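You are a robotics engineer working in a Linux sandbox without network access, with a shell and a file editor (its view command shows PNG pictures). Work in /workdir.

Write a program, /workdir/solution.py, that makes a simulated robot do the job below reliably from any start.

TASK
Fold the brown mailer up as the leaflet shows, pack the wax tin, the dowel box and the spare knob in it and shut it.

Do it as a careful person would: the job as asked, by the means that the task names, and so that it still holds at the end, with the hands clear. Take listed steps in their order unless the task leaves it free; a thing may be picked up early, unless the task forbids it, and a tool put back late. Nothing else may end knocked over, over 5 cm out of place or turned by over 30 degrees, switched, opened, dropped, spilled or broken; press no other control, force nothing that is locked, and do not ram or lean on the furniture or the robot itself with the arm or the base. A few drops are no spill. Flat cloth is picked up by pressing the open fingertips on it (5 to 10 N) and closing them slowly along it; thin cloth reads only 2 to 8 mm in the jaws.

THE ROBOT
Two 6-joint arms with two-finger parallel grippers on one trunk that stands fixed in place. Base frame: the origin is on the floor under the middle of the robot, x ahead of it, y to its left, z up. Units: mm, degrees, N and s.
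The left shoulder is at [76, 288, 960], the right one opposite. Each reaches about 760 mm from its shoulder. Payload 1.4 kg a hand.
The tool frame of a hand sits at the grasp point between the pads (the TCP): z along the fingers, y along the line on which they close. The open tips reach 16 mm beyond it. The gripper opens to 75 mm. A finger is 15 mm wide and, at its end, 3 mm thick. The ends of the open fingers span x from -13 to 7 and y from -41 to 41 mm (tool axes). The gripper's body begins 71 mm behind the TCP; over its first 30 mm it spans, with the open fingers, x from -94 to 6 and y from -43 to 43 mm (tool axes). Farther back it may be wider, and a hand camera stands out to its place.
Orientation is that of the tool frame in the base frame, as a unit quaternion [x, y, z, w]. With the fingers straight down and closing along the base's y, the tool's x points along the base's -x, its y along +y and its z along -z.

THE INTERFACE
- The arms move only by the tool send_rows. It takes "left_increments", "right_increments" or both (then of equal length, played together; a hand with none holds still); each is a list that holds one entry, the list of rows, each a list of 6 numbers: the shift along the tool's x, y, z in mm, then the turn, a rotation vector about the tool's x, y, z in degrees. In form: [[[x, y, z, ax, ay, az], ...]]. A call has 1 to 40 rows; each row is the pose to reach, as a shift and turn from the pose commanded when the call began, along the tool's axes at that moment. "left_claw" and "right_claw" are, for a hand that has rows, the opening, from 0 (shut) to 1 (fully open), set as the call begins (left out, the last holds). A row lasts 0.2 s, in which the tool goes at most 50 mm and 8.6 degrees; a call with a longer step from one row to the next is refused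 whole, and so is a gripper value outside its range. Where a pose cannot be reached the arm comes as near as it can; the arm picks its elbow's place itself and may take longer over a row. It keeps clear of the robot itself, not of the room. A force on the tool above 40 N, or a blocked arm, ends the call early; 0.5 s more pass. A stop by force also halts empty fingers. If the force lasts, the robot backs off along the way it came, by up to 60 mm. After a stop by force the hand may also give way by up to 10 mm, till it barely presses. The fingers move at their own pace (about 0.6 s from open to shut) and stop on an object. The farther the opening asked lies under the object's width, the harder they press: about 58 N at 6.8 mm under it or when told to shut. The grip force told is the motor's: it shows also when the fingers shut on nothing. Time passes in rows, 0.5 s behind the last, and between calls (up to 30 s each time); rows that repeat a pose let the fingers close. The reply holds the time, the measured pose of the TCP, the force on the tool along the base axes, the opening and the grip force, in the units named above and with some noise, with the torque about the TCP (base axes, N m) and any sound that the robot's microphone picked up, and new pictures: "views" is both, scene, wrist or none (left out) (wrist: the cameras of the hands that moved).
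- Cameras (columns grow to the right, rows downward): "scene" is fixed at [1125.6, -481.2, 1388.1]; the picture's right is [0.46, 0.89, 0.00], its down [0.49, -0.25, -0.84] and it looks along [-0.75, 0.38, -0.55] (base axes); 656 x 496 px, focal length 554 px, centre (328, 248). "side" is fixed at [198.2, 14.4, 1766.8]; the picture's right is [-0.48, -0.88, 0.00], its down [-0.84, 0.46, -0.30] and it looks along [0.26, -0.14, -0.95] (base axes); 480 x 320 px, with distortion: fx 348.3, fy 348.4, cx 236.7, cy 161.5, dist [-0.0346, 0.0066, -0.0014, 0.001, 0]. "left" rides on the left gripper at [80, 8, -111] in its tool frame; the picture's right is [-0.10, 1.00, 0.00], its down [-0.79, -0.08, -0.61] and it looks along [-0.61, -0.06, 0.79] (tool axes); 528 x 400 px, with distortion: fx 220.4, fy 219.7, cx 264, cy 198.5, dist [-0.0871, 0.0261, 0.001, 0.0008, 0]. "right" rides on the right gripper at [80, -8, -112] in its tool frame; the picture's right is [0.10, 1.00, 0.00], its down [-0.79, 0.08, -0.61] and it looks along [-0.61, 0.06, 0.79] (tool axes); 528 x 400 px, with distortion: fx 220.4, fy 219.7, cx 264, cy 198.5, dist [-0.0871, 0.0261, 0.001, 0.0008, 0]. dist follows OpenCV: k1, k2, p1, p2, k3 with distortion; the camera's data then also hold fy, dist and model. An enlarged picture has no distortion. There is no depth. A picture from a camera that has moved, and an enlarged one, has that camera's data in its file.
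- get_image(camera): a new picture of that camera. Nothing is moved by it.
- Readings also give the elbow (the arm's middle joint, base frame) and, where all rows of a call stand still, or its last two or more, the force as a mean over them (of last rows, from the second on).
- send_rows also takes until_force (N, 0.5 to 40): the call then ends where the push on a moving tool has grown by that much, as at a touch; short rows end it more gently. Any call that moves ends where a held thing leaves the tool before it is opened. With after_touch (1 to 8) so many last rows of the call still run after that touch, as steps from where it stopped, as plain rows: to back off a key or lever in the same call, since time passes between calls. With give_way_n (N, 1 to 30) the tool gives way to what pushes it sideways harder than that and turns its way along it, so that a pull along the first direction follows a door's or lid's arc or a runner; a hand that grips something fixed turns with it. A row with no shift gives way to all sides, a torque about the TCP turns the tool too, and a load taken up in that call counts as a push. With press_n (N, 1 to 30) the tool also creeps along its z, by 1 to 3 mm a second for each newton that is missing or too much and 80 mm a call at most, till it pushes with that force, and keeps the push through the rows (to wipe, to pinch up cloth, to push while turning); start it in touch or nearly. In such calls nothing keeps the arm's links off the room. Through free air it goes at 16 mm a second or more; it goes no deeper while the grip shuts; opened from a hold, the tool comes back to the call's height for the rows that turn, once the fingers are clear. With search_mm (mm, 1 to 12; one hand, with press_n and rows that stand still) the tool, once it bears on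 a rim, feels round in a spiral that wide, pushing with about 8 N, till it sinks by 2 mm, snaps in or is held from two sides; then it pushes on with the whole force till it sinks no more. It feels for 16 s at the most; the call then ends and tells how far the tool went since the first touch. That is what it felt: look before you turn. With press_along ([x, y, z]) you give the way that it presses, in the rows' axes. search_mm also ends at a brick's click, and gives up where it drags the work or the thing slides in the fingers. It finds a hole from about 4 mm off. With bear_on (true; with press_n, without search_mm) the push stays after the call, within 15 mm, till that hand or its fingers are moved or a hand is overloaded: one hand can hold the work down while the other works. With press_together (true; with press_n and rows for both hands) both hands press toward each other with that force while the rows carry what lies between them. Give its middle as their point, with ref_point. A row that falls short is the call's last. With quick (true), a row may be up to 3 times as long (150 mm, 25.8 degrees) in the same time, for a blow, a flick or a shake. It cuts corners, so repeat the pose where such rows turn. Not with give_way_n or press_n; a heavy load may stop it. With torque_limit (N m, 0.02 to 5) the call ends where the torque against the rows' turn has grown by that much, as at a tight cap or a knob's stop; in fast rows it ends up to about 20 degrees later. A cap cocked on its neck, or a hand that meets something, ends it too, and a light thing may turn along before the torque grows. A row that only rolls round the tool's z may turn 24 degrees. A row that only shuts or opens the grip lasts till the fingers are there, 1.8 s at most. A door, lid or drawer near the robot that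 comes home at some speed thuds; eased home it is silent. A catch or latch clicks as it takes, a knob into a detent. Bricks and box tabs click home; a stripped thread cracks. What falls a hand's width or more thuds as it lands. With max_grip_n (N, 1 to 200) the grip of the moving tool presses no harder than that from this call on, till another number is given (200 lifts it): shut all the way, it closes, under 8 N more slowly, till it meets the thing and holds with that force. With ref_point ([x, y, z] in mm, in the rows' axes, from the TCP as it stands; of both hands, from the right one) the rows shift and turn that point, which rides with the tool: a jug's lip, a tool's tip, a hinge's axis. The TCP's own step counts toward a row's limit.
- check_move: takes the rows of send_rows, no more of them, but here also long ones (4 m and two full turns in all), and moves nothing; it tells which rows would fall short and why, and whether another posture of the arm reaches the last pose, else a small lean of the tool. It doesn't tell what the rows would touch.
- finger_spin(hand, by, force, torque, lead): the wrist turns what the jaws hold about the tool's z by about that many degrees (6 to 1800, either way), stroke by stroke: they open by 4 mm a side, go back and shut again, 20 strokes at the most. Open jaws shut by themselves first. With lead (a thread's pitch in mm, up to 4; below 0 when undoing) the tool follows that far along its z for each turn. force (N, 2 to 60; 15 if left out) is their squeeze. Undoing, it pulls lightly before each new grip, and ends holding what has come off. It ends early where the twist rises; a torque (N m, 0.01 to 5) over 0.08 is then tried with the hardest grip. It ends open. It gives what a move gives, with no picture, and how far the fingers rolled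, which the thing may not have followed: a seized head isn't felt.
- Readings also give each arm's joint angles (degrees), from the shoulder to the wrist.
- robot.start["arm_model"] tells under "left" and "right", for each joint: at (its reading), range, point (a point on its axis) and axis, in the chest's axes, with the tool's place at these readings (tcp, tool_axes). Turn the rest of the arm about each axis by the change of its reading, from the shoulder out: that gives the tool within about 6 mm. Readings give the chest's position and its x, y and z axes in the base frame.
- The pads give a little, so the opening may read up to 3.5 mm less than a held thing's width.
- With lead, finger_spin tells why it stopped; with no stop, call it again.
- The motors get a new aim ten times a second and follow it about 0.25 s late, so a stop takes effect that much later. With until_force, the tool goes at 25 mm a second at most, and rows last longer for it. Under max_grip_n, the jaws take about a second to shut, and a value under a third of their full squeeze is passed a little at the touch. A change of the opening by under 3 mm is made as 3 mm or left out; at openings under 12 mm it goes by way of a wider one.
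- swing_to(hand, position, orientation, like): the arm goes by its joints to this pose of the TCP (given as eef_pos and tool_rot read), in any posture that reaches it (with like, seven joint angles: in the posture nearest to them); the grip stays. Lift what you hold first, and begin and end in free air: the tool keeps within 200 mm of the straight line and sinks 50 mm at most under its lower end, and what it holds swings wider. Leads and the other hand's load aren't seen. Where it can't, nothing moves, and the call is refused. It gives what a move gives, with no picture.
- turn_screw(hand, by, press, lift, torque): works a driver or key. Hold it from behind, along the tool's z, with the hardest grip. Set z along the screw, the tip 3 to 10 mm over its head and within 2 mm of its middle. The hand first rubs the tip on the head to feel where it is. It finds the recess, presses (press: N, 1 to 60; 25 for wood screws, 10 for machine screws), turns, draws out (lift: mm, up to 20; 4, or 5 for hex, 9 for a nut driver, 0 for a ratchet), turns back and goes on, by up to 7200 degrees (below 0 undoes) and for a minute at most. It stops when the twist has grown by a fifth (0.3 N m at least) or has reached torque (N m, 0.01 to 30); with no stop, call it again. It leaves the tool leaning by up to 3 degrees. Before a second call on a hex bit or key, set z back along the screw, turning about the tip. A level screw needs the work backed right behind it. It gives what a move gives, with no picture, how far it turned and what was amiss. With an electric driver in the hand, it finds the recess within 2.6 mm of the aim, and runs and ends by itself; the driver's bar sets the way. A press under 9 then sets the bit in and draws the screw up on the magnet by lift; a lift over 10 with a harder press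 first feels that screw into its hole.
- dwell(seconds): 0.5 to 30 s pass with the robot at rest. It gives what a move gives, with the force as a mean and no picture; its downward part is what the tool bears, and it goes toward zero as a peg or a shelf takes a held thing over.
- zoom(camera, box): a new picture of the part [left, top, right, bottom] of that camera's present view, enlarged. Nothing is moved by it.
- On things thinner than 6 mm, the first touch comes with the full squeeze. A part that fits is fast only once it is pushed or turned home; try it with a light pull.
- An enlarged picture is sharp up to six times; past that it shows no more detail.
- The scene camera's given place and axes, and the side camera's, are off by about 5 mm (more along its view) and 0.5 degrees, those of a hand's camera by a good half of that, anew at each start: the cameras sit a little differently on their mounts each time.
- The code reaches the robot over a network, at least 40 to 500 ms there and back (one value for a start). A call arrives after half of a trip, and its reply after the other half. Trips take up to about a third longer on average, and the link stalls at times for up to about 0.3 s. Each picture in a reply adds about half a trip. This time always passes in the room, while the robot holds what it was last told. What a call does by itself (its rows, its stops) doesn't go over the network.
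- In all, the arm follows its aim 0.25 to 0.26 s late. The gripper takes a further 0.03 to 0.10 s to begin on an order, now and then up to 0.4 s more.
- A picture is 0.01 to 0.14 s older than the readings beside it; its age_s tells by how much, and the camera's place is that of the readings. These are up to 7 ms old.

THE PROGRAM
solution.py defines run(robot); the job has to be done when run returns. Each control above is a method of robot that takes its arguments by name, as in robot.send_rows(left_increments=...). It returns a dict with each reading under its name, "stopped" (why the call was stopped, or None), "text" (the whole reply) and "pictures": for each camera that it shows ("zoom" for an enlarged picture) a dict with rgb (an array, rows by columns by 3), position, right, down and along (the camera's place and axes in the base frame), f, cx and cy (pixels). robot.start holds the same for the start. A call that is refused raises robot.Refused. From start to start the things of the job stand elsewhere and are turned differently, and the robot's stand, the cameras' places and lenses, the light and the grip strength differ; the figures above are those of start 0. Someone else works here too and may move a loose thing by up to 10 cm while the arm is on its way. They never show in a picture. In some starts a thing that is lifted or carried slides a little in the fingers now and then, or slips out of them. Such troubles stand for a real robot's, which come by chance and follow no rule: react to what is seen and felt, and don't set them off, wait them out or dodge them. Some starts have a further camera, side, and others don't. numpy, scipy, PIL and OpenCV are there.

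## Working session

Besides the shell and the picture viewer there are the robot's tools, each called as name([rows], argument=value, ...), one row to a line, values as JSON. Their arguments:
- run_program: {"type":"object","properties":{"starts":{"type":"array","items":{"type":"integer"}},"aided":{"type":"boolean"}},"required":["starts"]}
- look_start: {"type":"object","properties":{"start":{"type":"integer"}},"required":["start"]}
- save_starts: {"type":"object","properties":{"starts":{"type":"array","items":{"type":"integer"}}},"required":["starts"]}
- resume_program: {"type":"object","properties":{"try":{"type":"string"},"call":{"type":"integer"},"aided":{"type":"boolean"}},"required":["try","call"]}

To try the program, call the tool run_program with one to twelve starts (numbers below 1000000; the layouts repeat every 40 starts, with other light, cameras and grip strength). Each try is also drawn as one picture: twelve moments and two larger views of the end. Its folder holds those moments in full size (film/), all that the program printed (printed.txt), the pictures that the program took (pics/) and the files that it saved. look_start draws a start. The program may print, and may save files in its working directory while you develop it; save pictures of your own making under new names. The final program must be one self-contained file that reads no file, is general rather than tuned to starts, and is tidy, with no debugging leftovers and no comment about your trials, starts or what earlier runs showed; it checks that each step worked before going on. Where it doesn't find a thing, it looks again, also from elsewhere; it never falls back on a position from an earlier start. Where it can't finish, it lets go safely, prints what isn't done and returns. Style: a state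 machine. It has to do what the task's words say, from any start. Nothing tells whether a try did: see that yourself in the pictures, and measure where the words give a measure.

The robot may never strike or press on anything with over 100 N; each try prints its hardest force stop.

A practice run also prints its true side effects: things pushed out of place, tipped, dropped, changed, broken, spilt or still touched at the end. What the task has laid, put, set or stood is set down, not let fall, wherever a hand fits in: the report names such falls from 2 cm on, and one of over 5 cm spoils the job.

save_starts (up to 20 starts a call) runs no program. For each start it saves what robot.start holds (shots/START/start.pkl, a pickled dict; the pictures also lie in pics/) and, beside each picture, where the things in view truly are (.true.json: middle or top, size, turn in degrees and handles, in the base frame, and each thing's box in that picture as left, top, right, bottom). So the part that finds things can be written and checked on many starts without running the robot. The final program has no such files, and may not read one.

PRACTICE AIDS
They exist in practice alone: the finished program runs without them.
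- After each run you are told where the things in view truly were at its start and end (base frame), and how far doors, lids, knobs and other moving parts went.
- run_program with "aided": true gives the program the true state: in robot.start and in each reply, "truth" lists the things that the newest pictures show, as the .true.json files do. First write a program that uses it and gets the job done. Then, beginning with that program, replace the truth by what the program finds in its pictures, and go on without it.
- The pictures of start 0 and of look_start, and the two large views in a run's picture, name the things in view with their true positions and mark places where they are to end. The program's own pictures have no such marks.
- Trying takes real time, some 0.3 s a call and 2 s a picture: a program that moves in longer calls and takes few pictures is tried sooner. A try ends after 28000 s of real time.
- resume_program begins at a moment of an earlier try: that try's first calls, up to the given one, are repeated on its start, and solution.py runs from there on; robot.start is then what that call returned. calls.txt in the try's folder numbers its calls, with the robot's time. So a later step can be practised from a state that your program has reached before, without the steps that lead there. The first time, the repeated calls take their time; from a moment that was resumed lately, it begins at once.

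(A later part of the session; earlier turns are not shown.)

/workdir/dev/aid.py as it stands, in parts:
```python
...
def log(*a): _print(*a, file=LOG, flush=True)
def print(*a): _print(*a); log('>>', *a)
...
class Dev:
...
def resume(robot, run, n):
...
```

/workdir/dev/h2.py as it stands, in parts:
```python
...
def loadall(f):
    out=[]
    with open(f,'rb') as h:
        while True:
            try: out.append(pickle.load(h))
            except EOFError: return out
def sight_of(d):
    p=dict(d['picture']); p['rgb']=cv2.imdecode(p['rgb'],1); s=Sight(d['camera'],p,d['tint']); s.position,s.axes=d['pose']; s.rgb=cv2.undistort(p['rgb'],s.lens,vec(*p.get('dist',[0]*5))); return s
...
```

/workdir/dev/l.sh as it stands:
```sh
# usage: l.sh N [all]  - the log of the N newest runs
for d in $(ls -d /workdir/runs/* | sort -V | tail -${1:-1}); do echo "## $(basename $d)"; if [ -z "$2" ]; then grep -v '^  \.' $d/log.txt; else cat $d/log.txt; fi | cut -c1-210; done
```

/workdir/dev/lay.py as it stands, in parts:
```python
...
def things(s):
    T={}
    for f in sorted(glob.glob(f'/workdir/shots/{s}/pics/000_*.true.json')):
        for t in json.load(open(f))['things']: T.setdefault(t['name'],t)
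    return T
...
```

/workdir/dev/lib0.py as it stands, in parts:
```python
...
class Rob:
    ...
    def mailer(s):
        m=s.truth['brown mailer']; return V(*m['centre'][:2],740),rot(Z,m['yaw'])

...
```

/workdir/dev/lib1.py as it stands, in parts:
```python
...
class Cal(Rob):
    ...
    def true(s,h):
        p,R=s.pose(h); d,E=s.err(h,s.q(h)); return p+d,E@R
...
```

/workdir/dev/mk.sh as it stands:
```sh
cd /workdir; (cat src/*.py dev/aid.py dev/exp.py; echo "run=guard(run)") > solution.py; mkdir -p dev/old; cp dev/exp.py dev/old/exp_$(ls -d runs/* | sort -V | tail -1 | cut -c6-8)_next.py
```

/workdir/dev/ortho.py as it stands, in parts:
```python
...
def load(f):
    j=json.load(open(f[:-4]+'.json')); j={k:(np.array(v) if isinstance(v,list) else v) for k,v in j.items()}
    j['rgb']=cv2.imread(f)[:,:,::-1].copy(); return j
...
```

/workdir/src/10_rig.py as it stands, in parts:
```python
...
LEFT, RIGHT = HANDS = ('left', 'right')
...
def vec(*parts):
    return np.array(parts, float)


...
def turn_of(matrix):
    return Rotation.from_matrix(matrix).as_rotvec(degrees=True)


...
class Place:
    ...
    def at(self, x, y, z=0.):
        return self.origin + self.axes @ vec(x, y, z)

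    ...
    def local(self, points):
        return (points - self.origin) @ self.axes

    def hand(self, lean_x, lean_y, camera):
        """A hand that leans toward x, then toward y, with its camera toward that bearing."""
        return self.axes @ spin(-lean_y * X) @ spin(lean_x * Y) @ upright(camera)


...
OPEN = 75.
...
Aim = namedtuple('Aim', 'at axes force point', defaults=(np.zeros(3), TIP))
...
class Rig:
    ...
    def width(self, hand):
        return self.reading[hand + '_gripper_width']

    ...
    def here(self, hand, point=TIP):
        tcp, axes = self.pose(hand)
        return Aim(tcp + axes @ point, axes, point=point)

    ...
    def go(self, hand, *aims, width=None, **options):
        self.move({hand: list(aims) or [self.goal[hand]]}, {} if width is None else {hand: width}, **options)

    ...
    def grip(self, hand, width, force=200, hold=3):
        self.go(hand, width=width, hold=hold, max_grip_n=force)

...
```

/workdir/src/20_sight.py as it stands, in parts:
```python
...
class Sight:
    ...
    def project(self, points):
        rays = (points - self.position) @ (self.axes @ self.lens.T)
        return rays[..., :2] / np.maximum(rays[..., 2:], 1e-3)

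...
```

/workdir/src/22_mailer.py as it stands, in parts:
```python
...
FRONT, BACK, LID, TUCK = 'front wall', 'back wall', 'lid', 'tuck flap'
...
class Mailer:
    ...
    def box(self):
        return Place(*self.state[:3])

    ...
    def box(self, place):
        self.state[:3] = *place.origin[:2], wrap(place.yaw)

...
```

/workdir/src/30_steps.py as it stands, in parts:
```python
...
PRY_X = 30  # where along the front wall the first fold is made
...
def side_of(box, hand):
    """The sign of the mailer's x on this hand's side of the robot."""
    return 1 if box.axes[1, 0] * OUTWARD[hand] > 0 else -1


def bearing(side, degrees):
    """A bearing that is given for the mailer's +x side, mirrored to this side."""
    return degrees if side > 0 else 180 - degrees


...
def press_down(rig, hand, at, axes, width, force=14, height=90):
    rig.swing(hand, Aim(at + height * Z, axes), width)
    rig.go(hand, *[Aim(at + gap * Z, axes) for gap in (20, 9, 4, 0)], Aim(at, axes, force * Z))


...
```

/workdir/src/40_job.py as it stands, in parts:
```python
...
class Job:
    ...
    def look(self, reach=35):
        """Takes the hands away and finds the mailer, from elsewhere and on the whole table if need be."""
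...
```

```bash
cd /workdir; grep -n "STATE pack" runs/081_start45/log.txt | head -3; awk '/STATE sides/{n=NR} {a[NR]=$0} END{for(i=n;i<=NR;i++)print a[i]}' runs/081_start45/log.txt | cut -c1-170 | sed -n 20,90p
```

```text
276:STATE pack 445..465 t900 real1611
289:STATE pack 465..485 t926 real1638
297:STATE pack 485..493 t946 real1654
  . 473 pack.go l w51 e[-1  0  0] F[-1  0  0] 
LOOK 24 n476 t916 q0.62 414,12,-94.2 d[ 0.9  0.3 -0.6] (0s)
  . 477 set_down.go l w51 e[-2  0  0] F[1 0 1] 
  . 478 set_down.grip l w60 e[-1  1  0] F[ 0  0 -1] 
  . 479 set_down.go l w60 e[ 0  0 -1] F[ 0 -1 -1] 
LOOK 25 n485 t926 q0.58 414,10,-94.3 d[ 0.9 -1.5 -0.7] rwt=88-5 (0s)
  thing wax tin 4 420,45,0 [ 1.3 -1.5] 
STATE pack 465..485 t926 real1638
  . 487 fetch.go r w75 e[-1  1  0] F[-1  0  0] 
  thing dowel box 1 339,-465,306 [-3.  -0.2] yaw2
  . 489 pick_up.go r w75 e[0 0 0] F[0 0 2] 
  . 490 pick_up.grip r w37 e[0 1 0] F[ 0 -1  1] 
  . 491 pick_up.go r w37 e[-1  1  0] F[ 0  0 -1] 
   text 493 stopped in row 8 (right hand): the held thing left the tool; the commanded pose is now the measured one
  . 493 pack.go r w27 e[0 0 0] F[ 1  0 -1] 
STATE pack 485..493 t946 real1654
>> In "pack": a move was stopped (stopped in row 8 (right hand): the held thing left the tool; the commanded pose is now the measured one).
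  . 495 release.grip r w18 e[0 1 0] F[-1 -1  0] 
  . 496 release.shift r w18 e[0 0 0] F[ 0  0 -1] 
LOOK 26 n506 t961 q0.60 414,10,-94.2 d[ 0.9 -2.  -0.6] rwt=88-4 (0s)
  thing dowel box 4 412,-86,173 [ 9.3 14.6] yaw-177
  . 514 fetch.go r w75 e[-2  0  0] F[-1  0  0] 
  thing dowel box 1 409,44,197 [  6.  145.3] yaw-153
   text 516  left hand out of reach, approached as far as the arm can: row 10 (row 10: the arm would meet the other arm; sh the left forearm leant on something, up to 5 N
STATE pack 506..516 t979 real1685
>> In "pack": a move was stopped (out of reach).
  . 517 release.grip l w75 e[0 0 0] F[-1  1  1] 
  . 518 release.shift l w75 e[ 0  0 -4] F[0 1 0] 
  . 519 release.grip r w75 e[2 3 1] F[0 0 0] 
   text 520  right hand out of reach, approached as far as the arm can: row 2 (row 2: the arm would meet the other arm; sho
  . 520 release.shift r w75 e[0 0 0] F[ 0  0 -1] 
LOOK 27 n530 t994 q0.59 415,10,-94.2 d[ 1.4 -2.  -0.6] rwt=88-5 (0s)
  thing dowel box 4 411,-86,173 [ 7.8 14.6] yaw-177
  . 538 fetch.go r w75 e[-1 -1  0] F[ 0 -1  0] 
  thing dowel box 1 418,47,197 [ 15.3 147.8] yaw-153
STATE pack 530..539 t1008 real1714
>> In "pack": no hand gets at the dowel box.
  . 540 release.grip r w75 e[-1 -1 -1] F[ 0  0 -1] 
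  . 541 release.shift r w75 e[-1  0 -1] F[1 0 0] 
LOOK 28 n549 t1018 q0.61 414,9,-94.2 d[ 1.  -2.4 -0.6] rwt=88-7 riw=92+4 (0s)
  thing dowel box 4 411,-86,173 [ 7.8 14.6] yaw-177
  . 557 fetch.go r w75 e[-1  0  0] F[ 0 -1  0] 
  thing dowel box 1 408,45,10 [  4.5 146.3] yaw20
STATE pack 549..558 t1032 real1737
>> In "pack": no hand gets at the dowel box.
  . 559 release.grip r w75 e[0 0 0] F[-2  0  0] 
  . 560 release.shift r w75 e[ 0  0 -2] F[1 1 0] 
LOOK 29 n568 t1042 q0.60 414,10,-94.2 d[ 1.  -2.3 -0.6] rwt=88-8 riw=92+6 (0s)
  thing dowel box 4 412,-86,172 [ 8.8 15.6] yaw-178
  . 576 fetch.go r w75 e[ 0 -1  1] F[-1 -1  1] 
  thing dowel box 1 410,44,198 [  7.  144.8] yaw-152
   text 578  left hand out of reach, approached as far as the arm can: row 10 (row 10: the arm would meet the other arm; sh the left forearm leant on something, up to 5 N
STATE pack 568..578 t1059 real1763
>> In "pack": a move was stopped (out of reach).
  . 579 release.grip l w75 e[0 0 0] F[0 1 1] 
  . 580 release.shift l w75 e[ 0 -1 -2] F[ 0  0 -1] 
  . 581 release.grip r w75 e[1 2 1] F[0 0 1] 
   text 582  right hand out of reach, approached as far as the arm can: row 2 (row 2: the arm would meet the other arm; sho
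  . 582 release.shift r w75 e[0 0 0] F[ 0  0 -1] 
LOOK 30 n592 t1074 q0.60 415,10,-94.0 d[ 0.4 -2.1 -0.4] rwt=88-9 riw=92+6 (0s)
  thing dowel box 4 412,-86,172 [ 8.5 15.3] yaw-178
  . 600 fetch.go r w75 e[0 0 0] F[-1  0  0] 
  thing dowel box 1 417,45,16 [ 13.5 146.3] yaw26
   text 602  left hand out of reach, approached as far as the arm can: row 10 (row 10: the arm would meet the other arm; sh
STATE pack 592..602 t1091 real1793
>> In "pack": a move was stopped (out of reach).
   text 603  the left forearm leant on something, up to 5 N
  . 603 release.grip l w75 e[ 1 -1 -1] F[0 2 0] 
  . 604 release.shift l w75 e[-1 -2 -5] F[ 0 -1  0] 
  . 605 release.grip r w75 e[0 2 0] F[0 0 0] 
   text 606  right hand out of reach, approached as far as the arm can: row 1 (row 1: the arm would meet the other arm; sho
```

```bash
cd /workdir; ls runs/081_start45/film | head -20; ls runs/081_start45/pics | tail -8; grep -n "dowel\|knob\|tin" shots/5/pics/000_scene.true.json | head -3; python3 - <<'EOF'
import json
for t in json.load(open('/workdir/shots/5/pics/000_scene.true.json')):
    if isinstance(t,dict) and not t['name'].startswith('brown mailer '): print(t)
EOF
grep -c "held thing left" runs/0[78]*/log.txt | grep -v ":0"; grep -h -B3 -A1 "held thing left" runs/08*/log.txt runs/07*/log.txt | grep -v "^>>" | cut -c1-130 | head -70
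```

```text
00_0s.png
01_49s.png
02_88s.png
03_138s.png
04_201s.png
05_320s.png
06_452s.png
07_665s.png
08_779s.png
09_961s.png
10_1025s.png
11_1121s.png
673_left.json
673_left.png
674_right.json
674_right.png
675_scene.json
675_scene.png
676_side.json
676_side.png
1:{"time_s": 0.0, "things": [{"name": "brown mailer", "centre": [371.0, -173.0, 741.0], "size": [191.0, 112.0, 2.0], "yaw": 63.0, "tilt": 0, "foot_top_z": [740.0, 742.0], "box": [306, 230, 386, 314]}, {"name": "wax tin", "centre": [505.0, 35.0, 750.0], "size": [52.0, 52.0, 20.0], "yaw": -41.0, "tilt": 0, "foot_top_z": [740.0, 760.0], "box": [345, 168, 363, 190]}, {"name": "brown mailer inside", "top": [368.0, -171.0, 742.0], "size": [152.0, 86.0], "yaw": 63.0}, {"name": "dowel box", "centre": [341.0, -465.0, 750.0], "size": [60.0, 38.0, 20.0], "yaw": -55.0, "tilt": 0, "foot_top_z": [740.0, 760.0], "box": [413, 384, 470, 433]}, {"name": "spare knob", "centre": [234.0, -462.0, 751.0], "size": [34.0, 34.0, 22.0], "yaw": -177.0, "tilt": 0, "foot_top_z": [740.0, 762.0], "box": [352, 426, 381, 458]}, {"name": "brown mailer right lid wing", "centre": [270.0, -2.0, 741.0], "handles": [[267.0, 20.0, 741.0]], "moves": "turns", "axis": [0.89, -0.45, 0.0], "pivot": [264.0, -21.0, 741.0], "now": 0.0, "shut_open": [90.0, 0.0], "box": [211, 221, 272, 238]}, {"name": "brown mailer right back ear", "centre": [351.0, -31.0, 741.0], "handles": [[363.0, -15.0, 741.0]], "moves": "turns", "axis": [0.89, -0.45, 0.0], "pivot": [338.0, -52.0, 741.0], "now": 0.0, "shut_open": [90.0, 0.0], "box": [275, 215, 305, 234]}, {"name": "brown mailer lid", "centre": [224.0, -99.0, 741.0], "moves": "turns", "axis": [0.45, 0.89, 0.0], "pivot": [273.0, -123.0, 741.0], "now": -0.0, "shut_open": [90.0, 0.0], "box": [206, 236, 274, 312]}, {"name": "brown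 mailer back wall", "centre": [297.0, -135.0, 741.0], "moves": "turns", "axis": [0.45, 0.89, 0.0], "pivot": [321.0, -147.0, 741.0], "now": -0.0, "shut_open": [90.0, 0.0], "box": [271, 233, 309, 315]}, {"name": "brown mailer tuck flap", "centre": [153.0, -63.0, 741.0], "handles": [[139.0, -56.0, 741.0]], "moves": "turns", "axis": [0.45, 0.89, 0.0], "pivot": [175.0, -74.0, 741.0], "now": -0.0, "shut_open": [90.0, 0.0], "box": [200, 240, 208, 249]}, {"name": "brown mailer left inner wall", "centre": [290.0, -335.0, 741.0], "handles": [[281.0, -351.0, 741.0]], "moves": "turns", "axis": [-0.89, 0.45, 0.0], "pivot": [302.0, -311.0, 741.0], "now": 0.0, "shut_open": [90.0, 0.0], "box": [311, 341, 391, 375]}, {"name": "brown mailer left wall top", "centre": [303.0, -309.0, 741.0], "moves": "turns", "axis": [-0.89, 0.45, 0.0], "pivot": [304.0, -306.0, 741.0], "now": 0.0, "shut_open": [90.0, 0.0], "box": [311, 338, 389, 344]}, {"name": "brown mailer right outer wall", "centre": [426.0, -63.0, 741.0], "moves": "turns", "axis": [0.89, -0.45, 0.0], "pivot": [414.0, -87.0, 741.0], "now": -0.0, "shut_open": [90.0, 0.0], "box": [305, 211, 373, 232]}, {"name": "brown mailer left outer wall", "centre": [316.0, -283.0, 741.0], "moves": "turns", "axis": [-0.89, 0.45, 0.0], "pivot": [328.0, -258.0, 741.0], "now": -0.0, "shut_open": [90.0, 0.0], "box": [308, 311, 391, 342]}, {"name": "brown mailer right wall top", "centre": [439.0, -36.0, 741.0], "moves": "turns", "axis": [0.89, -0.45, 0.0], "pivot": [438.0, -39.0, 741.0], "now": 0.0, "shut_open": [90.0, 0.0], "box": [307, 210, 368, 213]}, {"name": "brown mailer right inner wall", "centre": [452.0, -11.0, 741.0], "handles": [[461.0, 6.0, 741.0]], "moves": "turns", "axis": [0.89, -0.45, 0.0], "pivot": [440.0, -34.0, 741.0], "now": 0.0, "shut_open":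 [90.0, 0.0], "box": [307, 193, 368, 212]}]}
runs/073_start41/log.txt:1
runs/073_start47/log.txt:1
runs/073_start53/log.txt:2
runs/080_start54/log.txt:2
runs/080_start55/log.txt:1
runs/081_start45/log.txt:2
runs/081_start59/log.txt:1
runs/081_start64/log.txt:2
  . 504 tuck_in.go l w0 e[ 1 -1 -2] F[ 2 -1 -1] 
  . 505 tuck_in.move r w50 e[ 5  0 -1] F[-1 -1  0] l w0 e[-1  0 -1] F[2 0 0] 
  . 506 tuck_in.move r w50 e[ 2  0 -1] F[-3 -1  3] l w0 e[-3  1 -1] F[1 1 0] 
   text 507 stopped in row 5 (right hand): the held thing left the tool; the commanded pose is now the measured one
   text 508 stopped in row 3 (right hand): the held thing left the tool; the commanded pose is now the measured one
  . 509 tuck_in.move r w50 e[ 3 -1  0] F[-4 -1  1] l w0 e[-4  2  0] F[1 1 0] 
--
  . 555 tuck_in.move r w50 e[5 1 0] F[-1  0  3] l w0 e[-1  2 -1] F[ 1 -1  0] 
  . 556 tuck_in.move r w50 e[1 0 0] F[-2  0  4] l w0 e[-2  2 -1] F[3 1 0] 
  . 557 tuck_in.move r w50 e[3 0 1] F[-3  1  2] l w0 e[-2  2 -1] F[3 1 0] 
   text 558 stopped in row 4 (right hand): the held thing left the tool; the commanded pose is now the measured one
  . 559 tuck_in.move r w50 e[1 1 1] F[-2 -1  4] l w0 e[-1  1 -3] F[ 0  1 -1] 
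--
  . 489 pick_up.go r w75 e[0 0 0] F[0 0 2] 
  . 490 pick_up.grip r w37 e[0 1 0] F[ 0 -1  1] 
  . 491 pick_up.go r w37 e[-1  1  0] F[ 0  0 -1] 
   text 493 stopped in row 8 (right hand): the held thing left the tool; the commanded pose is now the measured one
  . 493 pack.go r w27 e[0 0 0] F[ 1  0 -1] 
STATE pack 485..493 t946 real1654
  . 495 release.grip r w18 e[0 1 0] F[-1 -1  0] 
--
  . 621 tuck_in.move r w50 e[ 4 -1 -2] F[-2 -1  2] l w0 e[-2 -1  0] F[1 0 0] 
  . 622 tuck_in.move r w50 e[ 1 -2 -2] F[-2  0  4] l w0 e[-3 -1  0] F[2 0 1] 
  . 623 tuck_in.move r w50 e[ 4 -2 -3] F[-3  0  1] l w0 e[-2 -1 -1] F[4 0 0] 
   text 624 stopped in row 4 (right hand): the held thing left the tool; the commanded pose is now the measured one
  . 625 tuck_in.move r w51 e[ 2  0 -2] F[-2 -2  4] l w0 e[ 0 -1 -1] F[ 0  0 -1] 
--
  . 524 pick_up.go l w75 e[ 0 -1 -1] F[-1 -1  1] 
  . 525 pick_up.grip l w50 e[ 0 -1 -2] F[0 0 0] 
  . 526 pick_up.go l w51 e[-1 -2 -3] F[ 0  1 -1] 
   text 527 stopped in row 1 (left hand): the held thing left the tool; the commanded pose is now the measured one
STATE pack 520..527 t981 real1771
  . 529 release.grip l w34 e[ 1  0 -1] F[-1 -1  0] 
--
  . 544 tuck_in.move r w50 e[ 4  0 -1] F[-1  0  1] l w0 e[-2  0 -1] F[ 2 -1  0] 
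  . 545 tuck_in.move r w50 e[3 0 1] F[-3  0  4] l w0 e[-4  0  0] F[ 4 -1 -1] 
  . 546 tuck_in.move r w50 e[4 1 2] F[-3  1  1] l w0 e[-3  1 -1] F[5 0 2] 
   text 547 stopped in row 4 (right hand): the held thing left the tool; the commanded pose is now the measured one
  . 548 tuck_in.move r w50 e[ 0  0 -1] F[-1  0  1] l w0 e[ 0  0 -2] F[ 2 -1 -1] 
--
  . 545 tuck_in.move r w50 e[ 4 -1 -1] F[-1 -1  1] l w0 e[-2  0  0] F[ 0 -1  1] 
  . 546 tuck_in.move r w50 e[2 0 1] F[-3 -1  7] l w0 e[-3  0  0] F[ 4 -1  0] 
  . 547 tuck_in.move r w50 e[5 0 0] F[-3 -1  3] l w0 e[-2  1 -1] F[4 1 0] 
   text 548 stopped in row 4 (right hand): the held thing left the tool; the commanded pose is now the measured one
  . 549 tuck_in.move r w50 e[2 1 1] F[-1 -2  3] l w0 e[1 0 0] F[0 0 0] 
--
  . 92 pick_up.go r w75 e[0 0 1] F[0 0 0] 
  . 93 pick_up.grip r w33 e[-1  0  0] F[ 0 -1  0] 
  . 94 pick_up.go r w33 e[ 0  0 -1] F[ 0  0 -2] 
   text 95 stopped in row 5 (right hand): the held thing left the tool; the commanded pose is now the measured one
STATE clear 82..95 t156 real197
  . 97 release.grip r w18 e[ 0  0 -1] F[0 0 0] 
```

View /workdir/runs/081_start45/film.png

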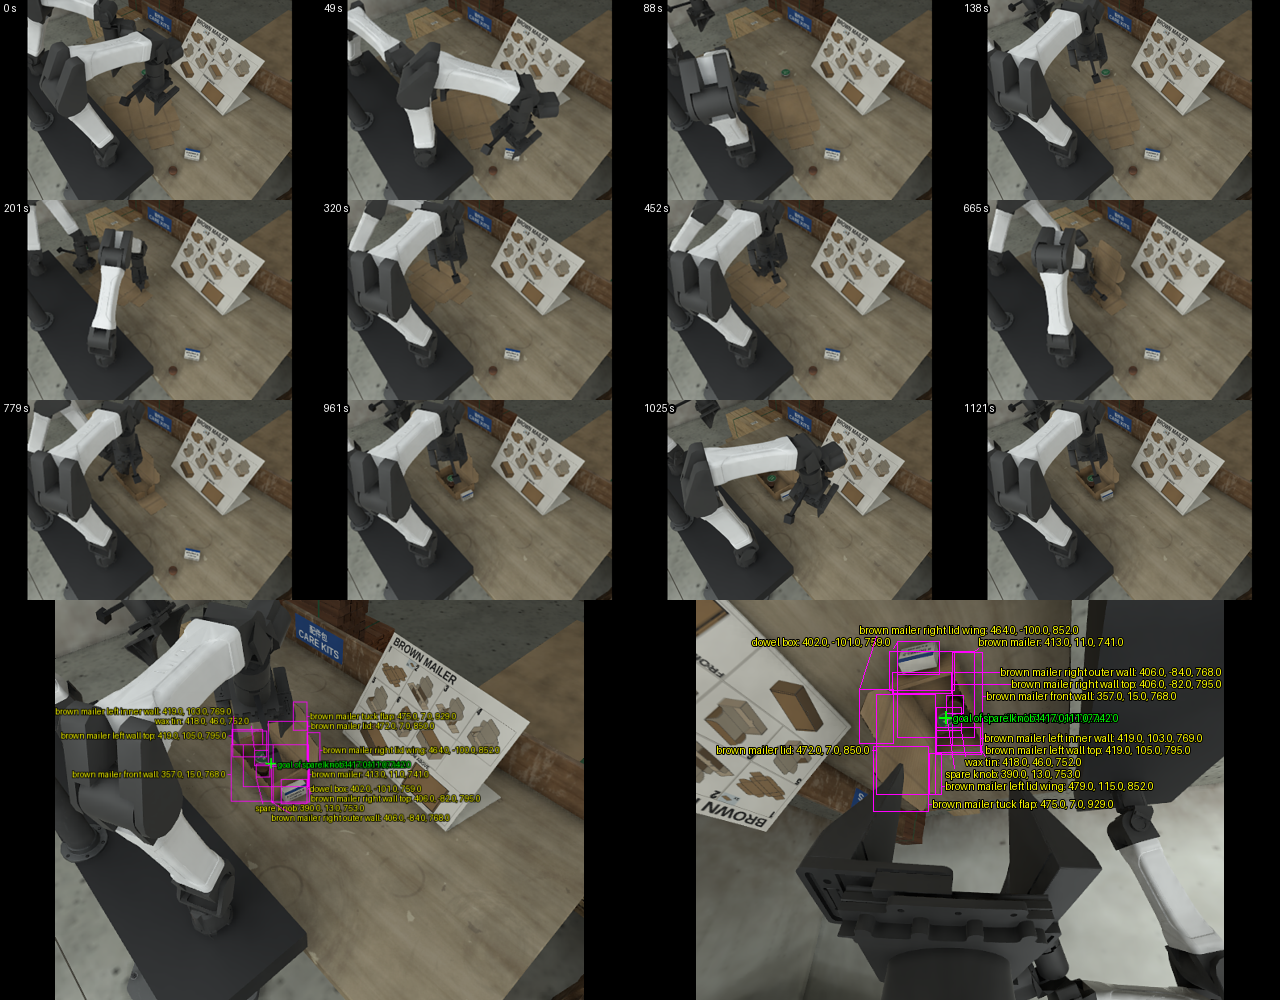

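```bash
cd /workdir; cat dev/h2.py; cat > dev/th.py <<'EOF'
import sys; from h2 import *
run=sys.argv[1]; L=loadall(f'/workdir/runs/{run}/things.pkl'); ims=[]
for k in eval(sys.argv[2]):
    x=L[k]; print(k,x['name'],x['truth'] and (x['truth']['centre'],x['truth']['yaw'],x['truth'].get('tilt')),len(x['sights']))
    for p in x['sights']:
        s=sight_of(p); rgb=cv2.undistort(cv2.imdecode(p['picture']['rgb'],1), s.lens, vec(*p['picture'].get('dist',[0]*5)))
        c=vec(*x['truth']['centre']); u,v=s.project(c[None])[0]; r=s.lens[0,0]*70/np.linalg.norm(c-s.position)
        ims.append(cv2.resize(cv2.getRectSubPix(rgb,(int(2*r),int(2*r)),(float(u),float(v))),(240,240),interpolation=cv2.INTER_CUBIC)[...,::-1])
while len(ims)%5: ims.append(np.zeros((240,240,3),np.uint8))
cv2.imwrite('/tmp/th.png',np.vstack([np.hstack(ims[i:i+5]) for i in range(0,len(ims),5)]))
EOF
cd dev; python3 - <<'EOF'
from h2 import *
L=loadall('/workdir/runs/081_start45/things.pkl'); print([(k,x['name'][:3],len(x['sights'])) for k,x in enumerate(L)])
EOF
```

```text
from sol import *
def loadall(f):
    out=[]
    with open(f,'rb') as h:
        while True:
            try: out.append(pickle.load(h))
            except EOFError: return out
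def sight_of(d):
    p=dict(d['picture']); p['rgb']=cv2.imdecode(p['rgb'],1); s=Sight(d['camera'],p,d['tint']); s.position,s.axes=d['pose']; s.rgb=cv2.undistort(p['rgb'],s.lens,vec(*p.get('dist',[0]*5))); return s
if __name__=='__main__':
    L=loadall('/workdir/runs/060_start3/cal.pkl'); T=L[-1]['truth']; m=true_mailer({'brown mailer':T['brown mailer']}); m.state[:2]-=(7,0)
    acc={1:[],-1:[]}
    for d in L[8:]:
        s=sight_of(d['sight']); mm=copy.deepcopy(m); aim_roughly(mm,s,3); fit(mm,[s],doubt(.01,.01),ROUGH_SLACK,(20,12,8,5,3,2,2))
        for side in (1,-1):
            P=grid(np.arange(-60,60,.2),side*np.arange(80,220,.2),[1.6])[:,[1,0,2]]; px=s.project(m.box.origin+P@m.box.axes.T)
            if (px>0).all() and (px<s.tint.shape[::-1]).all():
                dist=np.linalg.norm(m.box.at(side*150,0)-s.position)/s.lens[0,0]
                acc[side].append((dist,cv2.remap(s.rgb,px.reshape(600,700,2).astype(np.float32),None,cv2.INTER_CUBIC).astype(float)))
    A=sorted(acc[1]+acc[-1],key=lambda a:a[0])[:24]; im=np.median([a[1]/a[1].mean() for a in A],0); im=np.clip(im*130,0,255).astype(np.uint8)[...,::-1].copy()
    for x in (90.9,95.7,149.8,154.6,207.7): cv2.line(im,(int((x-80)*5),0),(int((x-80)*5),25),(0,0,255))
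    cv2.imwrite('/tmp/m.png',im); print(len(A),A[0][0],A[-1][0])
[(0, 'spa', 4), (1, 'wax', 4), (2, 'dow', 4), (3, 'wax', 1), (4, 'spa', 1), (5, 'spa', 4), (6, 'wax', 1), (7, 'wax', 4), (8, 'dow', 1), (9, 'dow', 4), (10, 'dow', 1), (11, 'dow', 4), (12, 'dow', 1), (13, 'dow', 4), (14, 'dow', 1), (15, 'dow', 4), (16, 'dow', 1), (17, 'dow', 4), (18, 'dow', 1), (19, 'dow', 4)]
```

```bash
cd /workdir/dev; python3 th.py 081_start45 "[8,9,10,4,6,12,14]"
```

```text
8 dowel box ([341.0, -465.0, 750.0], -55.0, 0) 1
9 dowel box ([402.0, -101.0, 759.0], -10.0, 90) 4
10 dowel box ([402.0, -101.0, 759.0], -10.0, 90) 1
4 spare knob ([234.0, -462.0, 751.0], -177.0, 0) 1
6 wax tin ([388.0, 443.0, 750.0], -11.0, 0) 1
12 dowel box ([402.0, -101.0, 759.0], -10.0, 90) 1
14 dowel box ([402.0, -101.0, 759.0], -10.0, 90) 1
```

View /tmp/th.png

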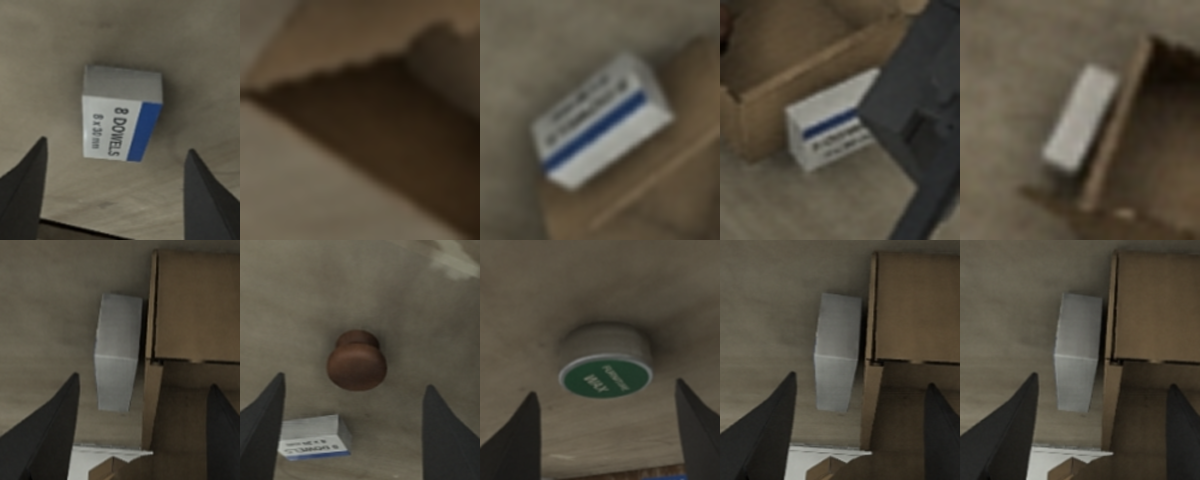

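```bash
cd /workdir
cat > dev/exp.py <<'EOF'
def run(robot):
    Dev.override = False
    job = resume(robot, '081_start63', 165); rig = job.rig; hand = LEFT; box = job.mailer.box; side = side_of(box, hand)
    tilted = lambda lean: box.hand(0, lean, bearing(side, 0))
    Dev.film = 'scene'; Dev.fine = .5; Dev.chunk = 40
    press_down(rig, hand, box.at(side * PRY_X, -74, .8), tilted(0), OPEN, 21)
    rig.grip(hand, 0, force=7, hold=5)
    inner = vec(0, -side * rig.width(hand) / 2, 16)
    pivot = rig.here(hand, inner).at * vec(1, 1, 0) + box.at(0, 0, 1.6) * Z
    for lean in (2, 12, 22, 30, 38, 46, 54):
        rig.go(hand, Aim(pivot, tilted(lean), 24 * Z, inner), turn=4)
        w = rig.width(hand); a = rig.here(hand, vec(0, -side * w / 2, 16)); log('   lean', lean, turn_of(box.axes.T @ a.axes @ tilted(0).T @ box.axes), box.local(a.at))
    rig.go(hand, Aim(pivot + 12 * Z, tilted(lean), point=inner), width=OPEN)
    rig.go(hand, Aim(box.at(side * PRY_X, -80, 80), tilted(0)))
    Dev.film = ''; job.unsure = {FRONT: (0, 40, 100)}; job.look()
EOF
sh dev/mk.sh
```

```text
(no output)
```

resume_program(try="081_start63", call=165, aided=true)

```text
start 63: the program ran to its end; ended at 361 s after 30 calls; force stops 0; side effects: none; picture: runs/082_start63/film.png
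truly, at the start (base frame, mm): brown mailer middle [447.0, -82.0, 741.0], turned 59.0 degrees; wax tin middle [488.0, 291.0, 750.0], turned 120.0 degrees; brown mailer inside top [444.0, -80.0, 742.0], turned 59.0 degrees; dowel box middle [389.0, -345.0, 750.0], turned -12.0 degrees; spare knob middle [542.0, -258.0, 751.0], turned -11.0 degrees; brown mailer left inner wall middle [355.0, -237.0, 741.0], turned to 0.0 degrees (shut 90.0, open 0.0); brown mailer left wall top middle [370.0, -213.0, 741.0], turned to 0.0 degrees (shut 90.0, open 0.0); brown mailer left outer wall middle [385.0, -187.0, 741.0], turned to 0.0 degrees (shut 90.0, open 0.0); brown mailer left front ear middle [457.0, -225.0, 741.0], turned to -0.0 degrees (shut 90.0, open 0.0); brown mailer left back ear middle [317.0, -141.0, 741.0], turned to 0.0 degrees (shut 90.0, open 0.0); brown mailer tuck flap middle [238.0, 43.0, 741.0], turned to -0.0 degrees (shut 90.0, open 0.0); brown mailer lid middle [306.0, 3.0, 741.0], turned to -0.0 degrees (shut 90.0, open 0.0); brown mailer right lid wing middle [359.0, 96.0, 741.0], turned to 0.0 degrees (shut 90.0, open 0.0); brown mailer left lid wing middle [249.0, -89.0, 741.0], turned to 0.0 degrees (shut 90.0, open 0.0); brown mailer back wall middle [376.0, -39.0, 741.0], turned to -0.0 degrees (shut 90.0, open 0.0); brown mailer front wall middle [519.0, -124.0, 741.0], turned to 0.0 degrees (shut 90.0, open 0.0)
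truly, at the end (base frame, mm): brown mailer middle [389.0, 104.0, 741.0], turned 97.0 degrees; wax tin middle [372.0, 439.0, 750.0], turned 120.0 degrees; brown mailer inside top [385.0, 103.0, 742.0], turned 97.0 degrees; dowel box middle [496.0, -431.0, 750.0], turned -43.0 degrees; spare knob middle [375.0, -460.0, 751.0], turned -12.0 degrees; brown mailer right back ear middle [294.0, 210.0, 741.0], turned to 0.1 degrees (shut 90.0, open 0.0); brown mailer right lid wing middle [210.0, 189.0, 741.0], turned to 0.0 degrees (shut 90.0, open 0.0); brown mailer right outer wall middle [374.0, 226.0, 741.0], turned to 0.2 degrees (shut 90.0, open 0.0); brown mailer back wall middle [307.0, 93.0, 741.0], turned to 0.0 degrees (shut 90.0, open 0.0); brown mailer right wall top middle [370.0, 255.0, 741.0], turned to -0.1 degrees (shut 90.0, open 0.0); brown mailer right inner wall middle [366.0, 283.0, 741.0], turned to 0.1 degrees (shut 90.0, open 0.0); brown mailer lid middle [225.0, 83.0, 741.0], turned to -0.2 degrees (shut 90.0, open 0.0); brown mailer left back ear middle [323.0, -23.0, 741.0], turned to 0.0 degrees (shut 90.0, open 0.0); brown mailer left lid wing middle [237.0, -24.0, 741.0], turned to 0.1 degrees (shut 90.0, open 0.0); brown mailer right front ear middle [452.0, 231.0, 753.0], turned to 0.0 degrees (shut 90.0, open 0.0); brown mailer left inner wall middle [412.0, -76.0, 741.0], turned to 0.1 degrees (shut 90.0, open 0.0)
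truly, parts that move: brown mailer left inner wall turns from 90 (shut) to 0 (open) degrees: 0 at the start, 0 to 0.1 on the way, 0.1 at the end; brown mailer left wall top turns from 90 (shut) to 0 (open) degrees: 0 at the start, -0.1 to 0 on the way, -0.1 at the end; brown mailer left outer wall turns from 90 (shut) to 0 (open) degrees: 0 at the start, 0 to 0.2 on the way, 0.2 at the end; brown mailer left front ear turns from 90 (shut) to 0 (open) degrees: -0 at the start, -0 to 0.1 on the way, 0 at the end; brown mailer left back ear turns from 90 (shut) to 0 (open) degrees: 0 at the start, 0 to 0 on the way, 0 at the end; brown mailer tuck flap turns from 90 (shut) to 0 (open) degrees: -0 at the start, -0 to -0 on the way, -0 at the end; brown mailer lid turns from 90 (shut) to 0 (open) degrees: -0 at the start, -0.2 to -0 on the way, -0.2 at the end; brown mailer right lid wing turns from 90 (shut) to 0 (open) degrees: 0 at the start, 0 to 0 on the way, 0 at the end
```

```bash
cd /workdir; sh dev/l.sh 1 all
```

```text
## 082_start63
  . 167 run.press_down l w75 e[0 0 0] F[1 0 0] 411,107,98 fw=12.4
  . 169 run.press_down l w75 e[-1 -1 -2] F[ 1  2 21] 411,107,98
  . 171 run.grip l w73 e[-2 -1 -2] F[ 2  0 21] 412,107,98
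  . 173 run.go l w73 e[ 1  0 -2] F[-1  0 26] 412,107,98 fw=16.0
   lean 2 [-2.1  0.6 -0. ] [ 29.6 -36.9  -0.8]
  . 175 run.go l w69 e[-1  0 -3] F[-2  1 24] 411,107,98 fw=29.6
   lean 12 [-11.9   0.8  -0.2] [ 29.3 -37.   -0.5]
  . 177 run.go l w63 e[ 0 -2 -3] F[ 0  1 19] 410,106,98 fw=40.0
   lean 22 [-21.4   1.   -0.4] [ 28.3 -39.6   0.3]
  . 179 run.go l w50 e[-2 -3 -6] F[ 2  2 15] 400,103,98 fw=37.8
   lean 30 [-29.1   1.1  -0.2] [ 26.6 -43.6   0.8]
  . 181 run.go l w47 e[-2 -3 -7] F[ 5  2 14] 399,102,98 fw=45.4
   lean 38 [-36.4   1.4  -0.6] [ 27.  -44.2   2.7]
  . 183 run.go l w47 e[-4 -2 -9] F[ 5  2 16] 397,103,97 fw=52.3
   lean 46 [-43.1   1.2  -1.4] [ 27.9 -40.6   1.6]
  . 185 run.go l w47 e[ -4  -2 -10] F[ 7  1 16] 396,103,97 fw=59.9
   lean 54 [-50.8   1.2  -2. ] [ 27.8 -39.4   1.4]
  . 187 run.go l w75 e[ 3 -1  0] F[ 1  0 -1] 389,104,97 fw=27.7
  . 189 run.go l w75 e[1 0 0] F[0 0 1] 389,104,97
LOOK 5 n195 t358 q0.62 404,106,97.1 d[-1.5 -0.8 -0.3] fw~26 (2s)
END n195 t358 real316
```

```bash
cd /workdir; cat > dev/exp.py <<'EOF'
def run(robot):
    Dev.override = False
    job = resume(robot, '081_start63', 165); rig = job.rig; hand = LEFT; box = job.mailer.box; side = side_of(box, hand)
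    tilted = lambda lean: box.hand(0, lean, bearing(side, 0))
    Dev.film = 'scene'; Dev.fine = .5; Dev.chunk = 40
    press_down(rig, hand, box.at(side * PRY_X, -74, .8), tilted(0), OPEN, 21)
    rig.grip(hand, 0, force=7, hold=5)
    inner = lambda less=0: vec(0, -side * max(rig.width(hand) - less, 0) / 2, 16)
    pivot = rig.here(hand, inner()).at * vec(1, 1, 0) + box.at(0, 0, 1.6) * Z
    for lean in range(2, 55, 6):
        rig.go(hand, Aim(pivot, tilted(lean), 24 * Z, inner(3)), turn=1.5)
        a = rig.here(hand, inner()); log('   lean', lean, turn_of(box.axes.T @ a.axes @ tilted(0).T @ box.axes), box.local(a.at), rig.reading[hand + '_grip_force'], rig.reading[hand + '_moment'])
    rig.go(hand, Aim(pivot + 12 * Z, tilted(lean), point=inner()), width=OPEN)
    rig.go(hand, Aim(box.at(side * PRY_X, -80, 80), tilted(0)))
    Dev.film = ''; job.unsure = {FRONT: (0, 40, 100)}; job.look()
EOF
sh dev/mk.sh
```

```text
(no output)
```

resume_program(try="081_start63", call=165, aided=true)

```text
start 63: the program ran to its end; ended at 370 s after 34 calls; force stops 0; side effects: none; picture: runs/083_start63/film.png
truly, at the start (base frame, mm): brown mailer middle [447.0, -82.0, 741.0], turned 59.0 degrees; wax tin middle [488.0, 291.0, 750.0], turned 120.0 degrees; brown mailer inside top [444.0, -80.0, 742.0], turned 59.0 degrees; dowel box middle [389.0, -345.0, 750.0], turned -12.0 degrees; spare knob middle [542.0, -258.0, 751.0], turned -11.0 degrees; brown mailer left inner wall middle [355.0, -237.0, 741.0], turned to 0.0 degrees (shut 90.0, open 0.0); brown mailer left wall top middle [370.0, -213.0, 741.0], turned to 0.0 degrees (shut 90.0, open 0.0); brown mailer left outer wall middle [385.0, -187.0, 741.0], turned to 0.0 degrees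 (shut 90.0, open 0.0); brown mailer left front ear middle [457.0, -225.0, 741.0], turned to -0.0 degrees (shut 90.0, open 0.0); brown mailer left back ear middle [317.0, -141.0, 741.0], turned to 0.0 degrees (shut 90.0, open 0.0); brown mailer tuck flap middle [238.0, 43.0, 741.0], turned to -0.0 degrees (shut 90.0, open 0.0); brown mailer lid middle [306.0, 3.0, 741.0], turned to -0.0 degrees (shut 90.0, open 0.0); brown mailer right lid wing middle [359.0, 96.0, 741.0], turned to 0.0 degrees (shut 90.0, open 0.0); brown mailer left lid wing middle [249.0, -89.0, 741.0], turned to 0.0 degrees (shut 90.0, open 0.0); brown mailer back wall middle [376.0, -39.0, 741.0], turned to -0.0 degrees (shut 90.0, open 0.0); brown mailer front wall middle [519.0, -124.0, 741.0], turned to 0.0 degrees (shut 90.0, open 0.0)
truly, at the end (base frame, mm): brown mailer middle [388.0, 103.0, 741.0], turned 97.0 degrees; wax tin middle [372.0, 439.0, 750.0], turned 120.0 degrees; brown mailer inside top [384.0, 103.0, 742.0], turned 97.0 degrees; dowel box middle [496.0, -431.0, 750.0], turned -43.0 degrees; spare knob middle [375.0, -460.0, 751.0], turned -12.0 degrees; brown mailer right back ear middle [292.0, 210.0, 741.0], turned to 0.1 degrees (shut 90.0, open 0.0); brown mailer right lid wing middle [209.0, 188.0, 741.0], turned to 0.0 degrees (shut 90.0, open 0.0); brown mailer right outer wall middle [373.0, 225.0, 741.0], turned to 0.1 degrees (shut 90.0, open 0.0); brown mailer back wall middle [306.0, 93.0, 741.0], turned to 0.0 degrees (shut 90.0, open 0.0); brown mailer right wall top middle [369.0, 254.0, 741.0], turned to -0.1 degrees (shut 90.0, open 0.0); brown mailer right inner wall middle [365.0, 283.0, 741.0], turned to 0.1 degrees (shut 90.0, open 0.0); brown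 mailer lid middle [225.0, 82.0, 741.0], turned to -0.3 degrees (shut 90.0, open 0.0); brown mailer left back ear middle [323.0, -24.0, 741.0], turned to 0.1 degrees (shut 90.0, open 0.0); brown mailer left lid wing middle [237.0, -25.0, 741.0], turned to 0.1 degrees (shut 90.0, open 0.0); brown mailer right front ear middle [450.0, 230.0, 754.0], turned to 0.0 degrees (shut 90.0, open 0.0); brown mailer left inner wall middle [412.0, -76.0, 741.0], turned to 0.1 degrees (shut 90.0, open 0.0)
truly, parts that move: brown mailer left inner wall turns from 90 (shut) to 0 (open) degrees: 0 at the start, 0 to 0.1 on the way, 0.1 at the end; brown mailer left wall top turns from 90 (shut) to 0 (open) degrees: 0 at the start, -0.1 to 0 on the way, -0.1 at the end; brown mailer left outer wall turns from 90 (shut) to 0 (open) degrees: 0 at the start, 0 to 0.2 on the way, 0.2 at the end; brown mailer left front ear turns from 90 (shut) to 0 (open) degrees: -0 at the start, -0 to -0 on the way, 0 at the end; brown mailer left back ear turns from 90 (shut) to 0 (open) degrees: 0 at the start, 0 to 0.1 on the way, 0.1 at the end; brown mailer tuck flap turns from 90 (shut) to 0 (open) degrees: -0 at the start, -0 to -0 on the way, -0 at the end; brown mailer lid turns from 90 (shut) to 0 (open) degrees: -0 at the start, -0.3 to -0 on the way, -0.3 at the end; brown mailer right lid wing turns from 90 (shut) to 0 (open) degrees: 0 at the start, 0 to 0 on the way, 0 at the end
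```

```bash
cd /workdir; sh dev/l.sh 1 all
```

```text
## 083_start63
  . 167 run.press_down l w75 e[ 0  0 -1] F[1 0 1] 411,107,98 fw=12.4
  . 169 run.press_down l w75 e[-1 -1 -1] F[ 2  1 23] 411,107,98
  . 171 run.grip l w73 e[-2 -1 -1] F[ 2  0 22] 412,107,98
  . 173 run.go l w70 e[ 3  0 -2] F[-1  0 25] 411,107,98 fw=16.3
   lean 2 [-2.6  0.6 -0. ] [ 29.5 -39.   -0.9] 7.7 [-0.03, 0.84, -0.01]
  . 175 run.go l w66 e[ 4 -1 -3] F[-2  1 25] 411,106,98 fw=24.8
   lean 8 [-8.9  0.7 -0.2] [ 28.7 -39.8  -0.9] 6.0 [-0.03, 0.76, 0.1]
  . 177 run.go l w63 e[ 6 -1 -2] F[ 0  2 21] 411,106,98 fw=32.1
   lean 14 [-14.8   0.5  -0.1] [ 28.4 -41.4  -0.2] 8.4 [-0.09, 0.63, 0.06]
  . 179 run.go l w60 e[ 7 -1 -2] F[ 1  1 21] 410,106,98 fw=38.9
   lean 20 [-21.2   0.8  -0.3] [ 28.3 -42.7  -0.1] 7.6 [-0.01, 0.46, 0.04]
  . 181 run.go l w54 e[ 6 -1 -2] F[ 2  3 15] 405,105,98 fw=41.3
   lean 26 [-26.7   0.6  -0.2] [ 28.1 -43.7  -0.1] 4.2 [0.03, 0.21, 0.04]
  . 183 run.go l w50 e[ 6 -2 -3] F[ 5  2 15] 401,103,97 fw=45.1
   lean 32 [-32.6   1.1  -0.6] [ 27.5 -41.5  -1. ] 4.9 [0.03, 0.11, 0.05]
  . 185 run.go l w49 e[ 5 -2 -2] F[ 4  2 19] 399,102,97 fw=50.7
   lean 38 [-38.1   1.3  -1. ] [ 27.3 -40.4  -1. ] 5.4 [-0.08, 0.17, -0.02]
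  . 187 run.go l w49 e[ 4 -3 -1] F[ 6  2 19] 397,102,97 fw=56.1
   lean 44 [-43.6   1.4  -1. ] [ 26.8 -38.5  -0.9] 6.0 [0.03, 0.07, 0.02]
  . 189 run.go l w49 e[ 2 -4 -2] F[ 8  2 20] 395,101,97 fw=61.6
   lean 50 [-49.4   1.3  -1.1] [ 25.9 -36.8  -1.3] 7.5 [0.06, -0.03, -0.02]
  . 191 run.go l w75 e[ 5 -1  2] F[ 1  0 -1] 388,103,97 fw=30.8
  . 193 run.go l w75 e[-1  0 -1] F[-2  1 -1] 388,103,97
LOOK 5 n199 t368 q0.64 403,106,97.3 d[-1.5 -0.3 -0. ] fw~26 (1s)
END n199 t368 real72
```

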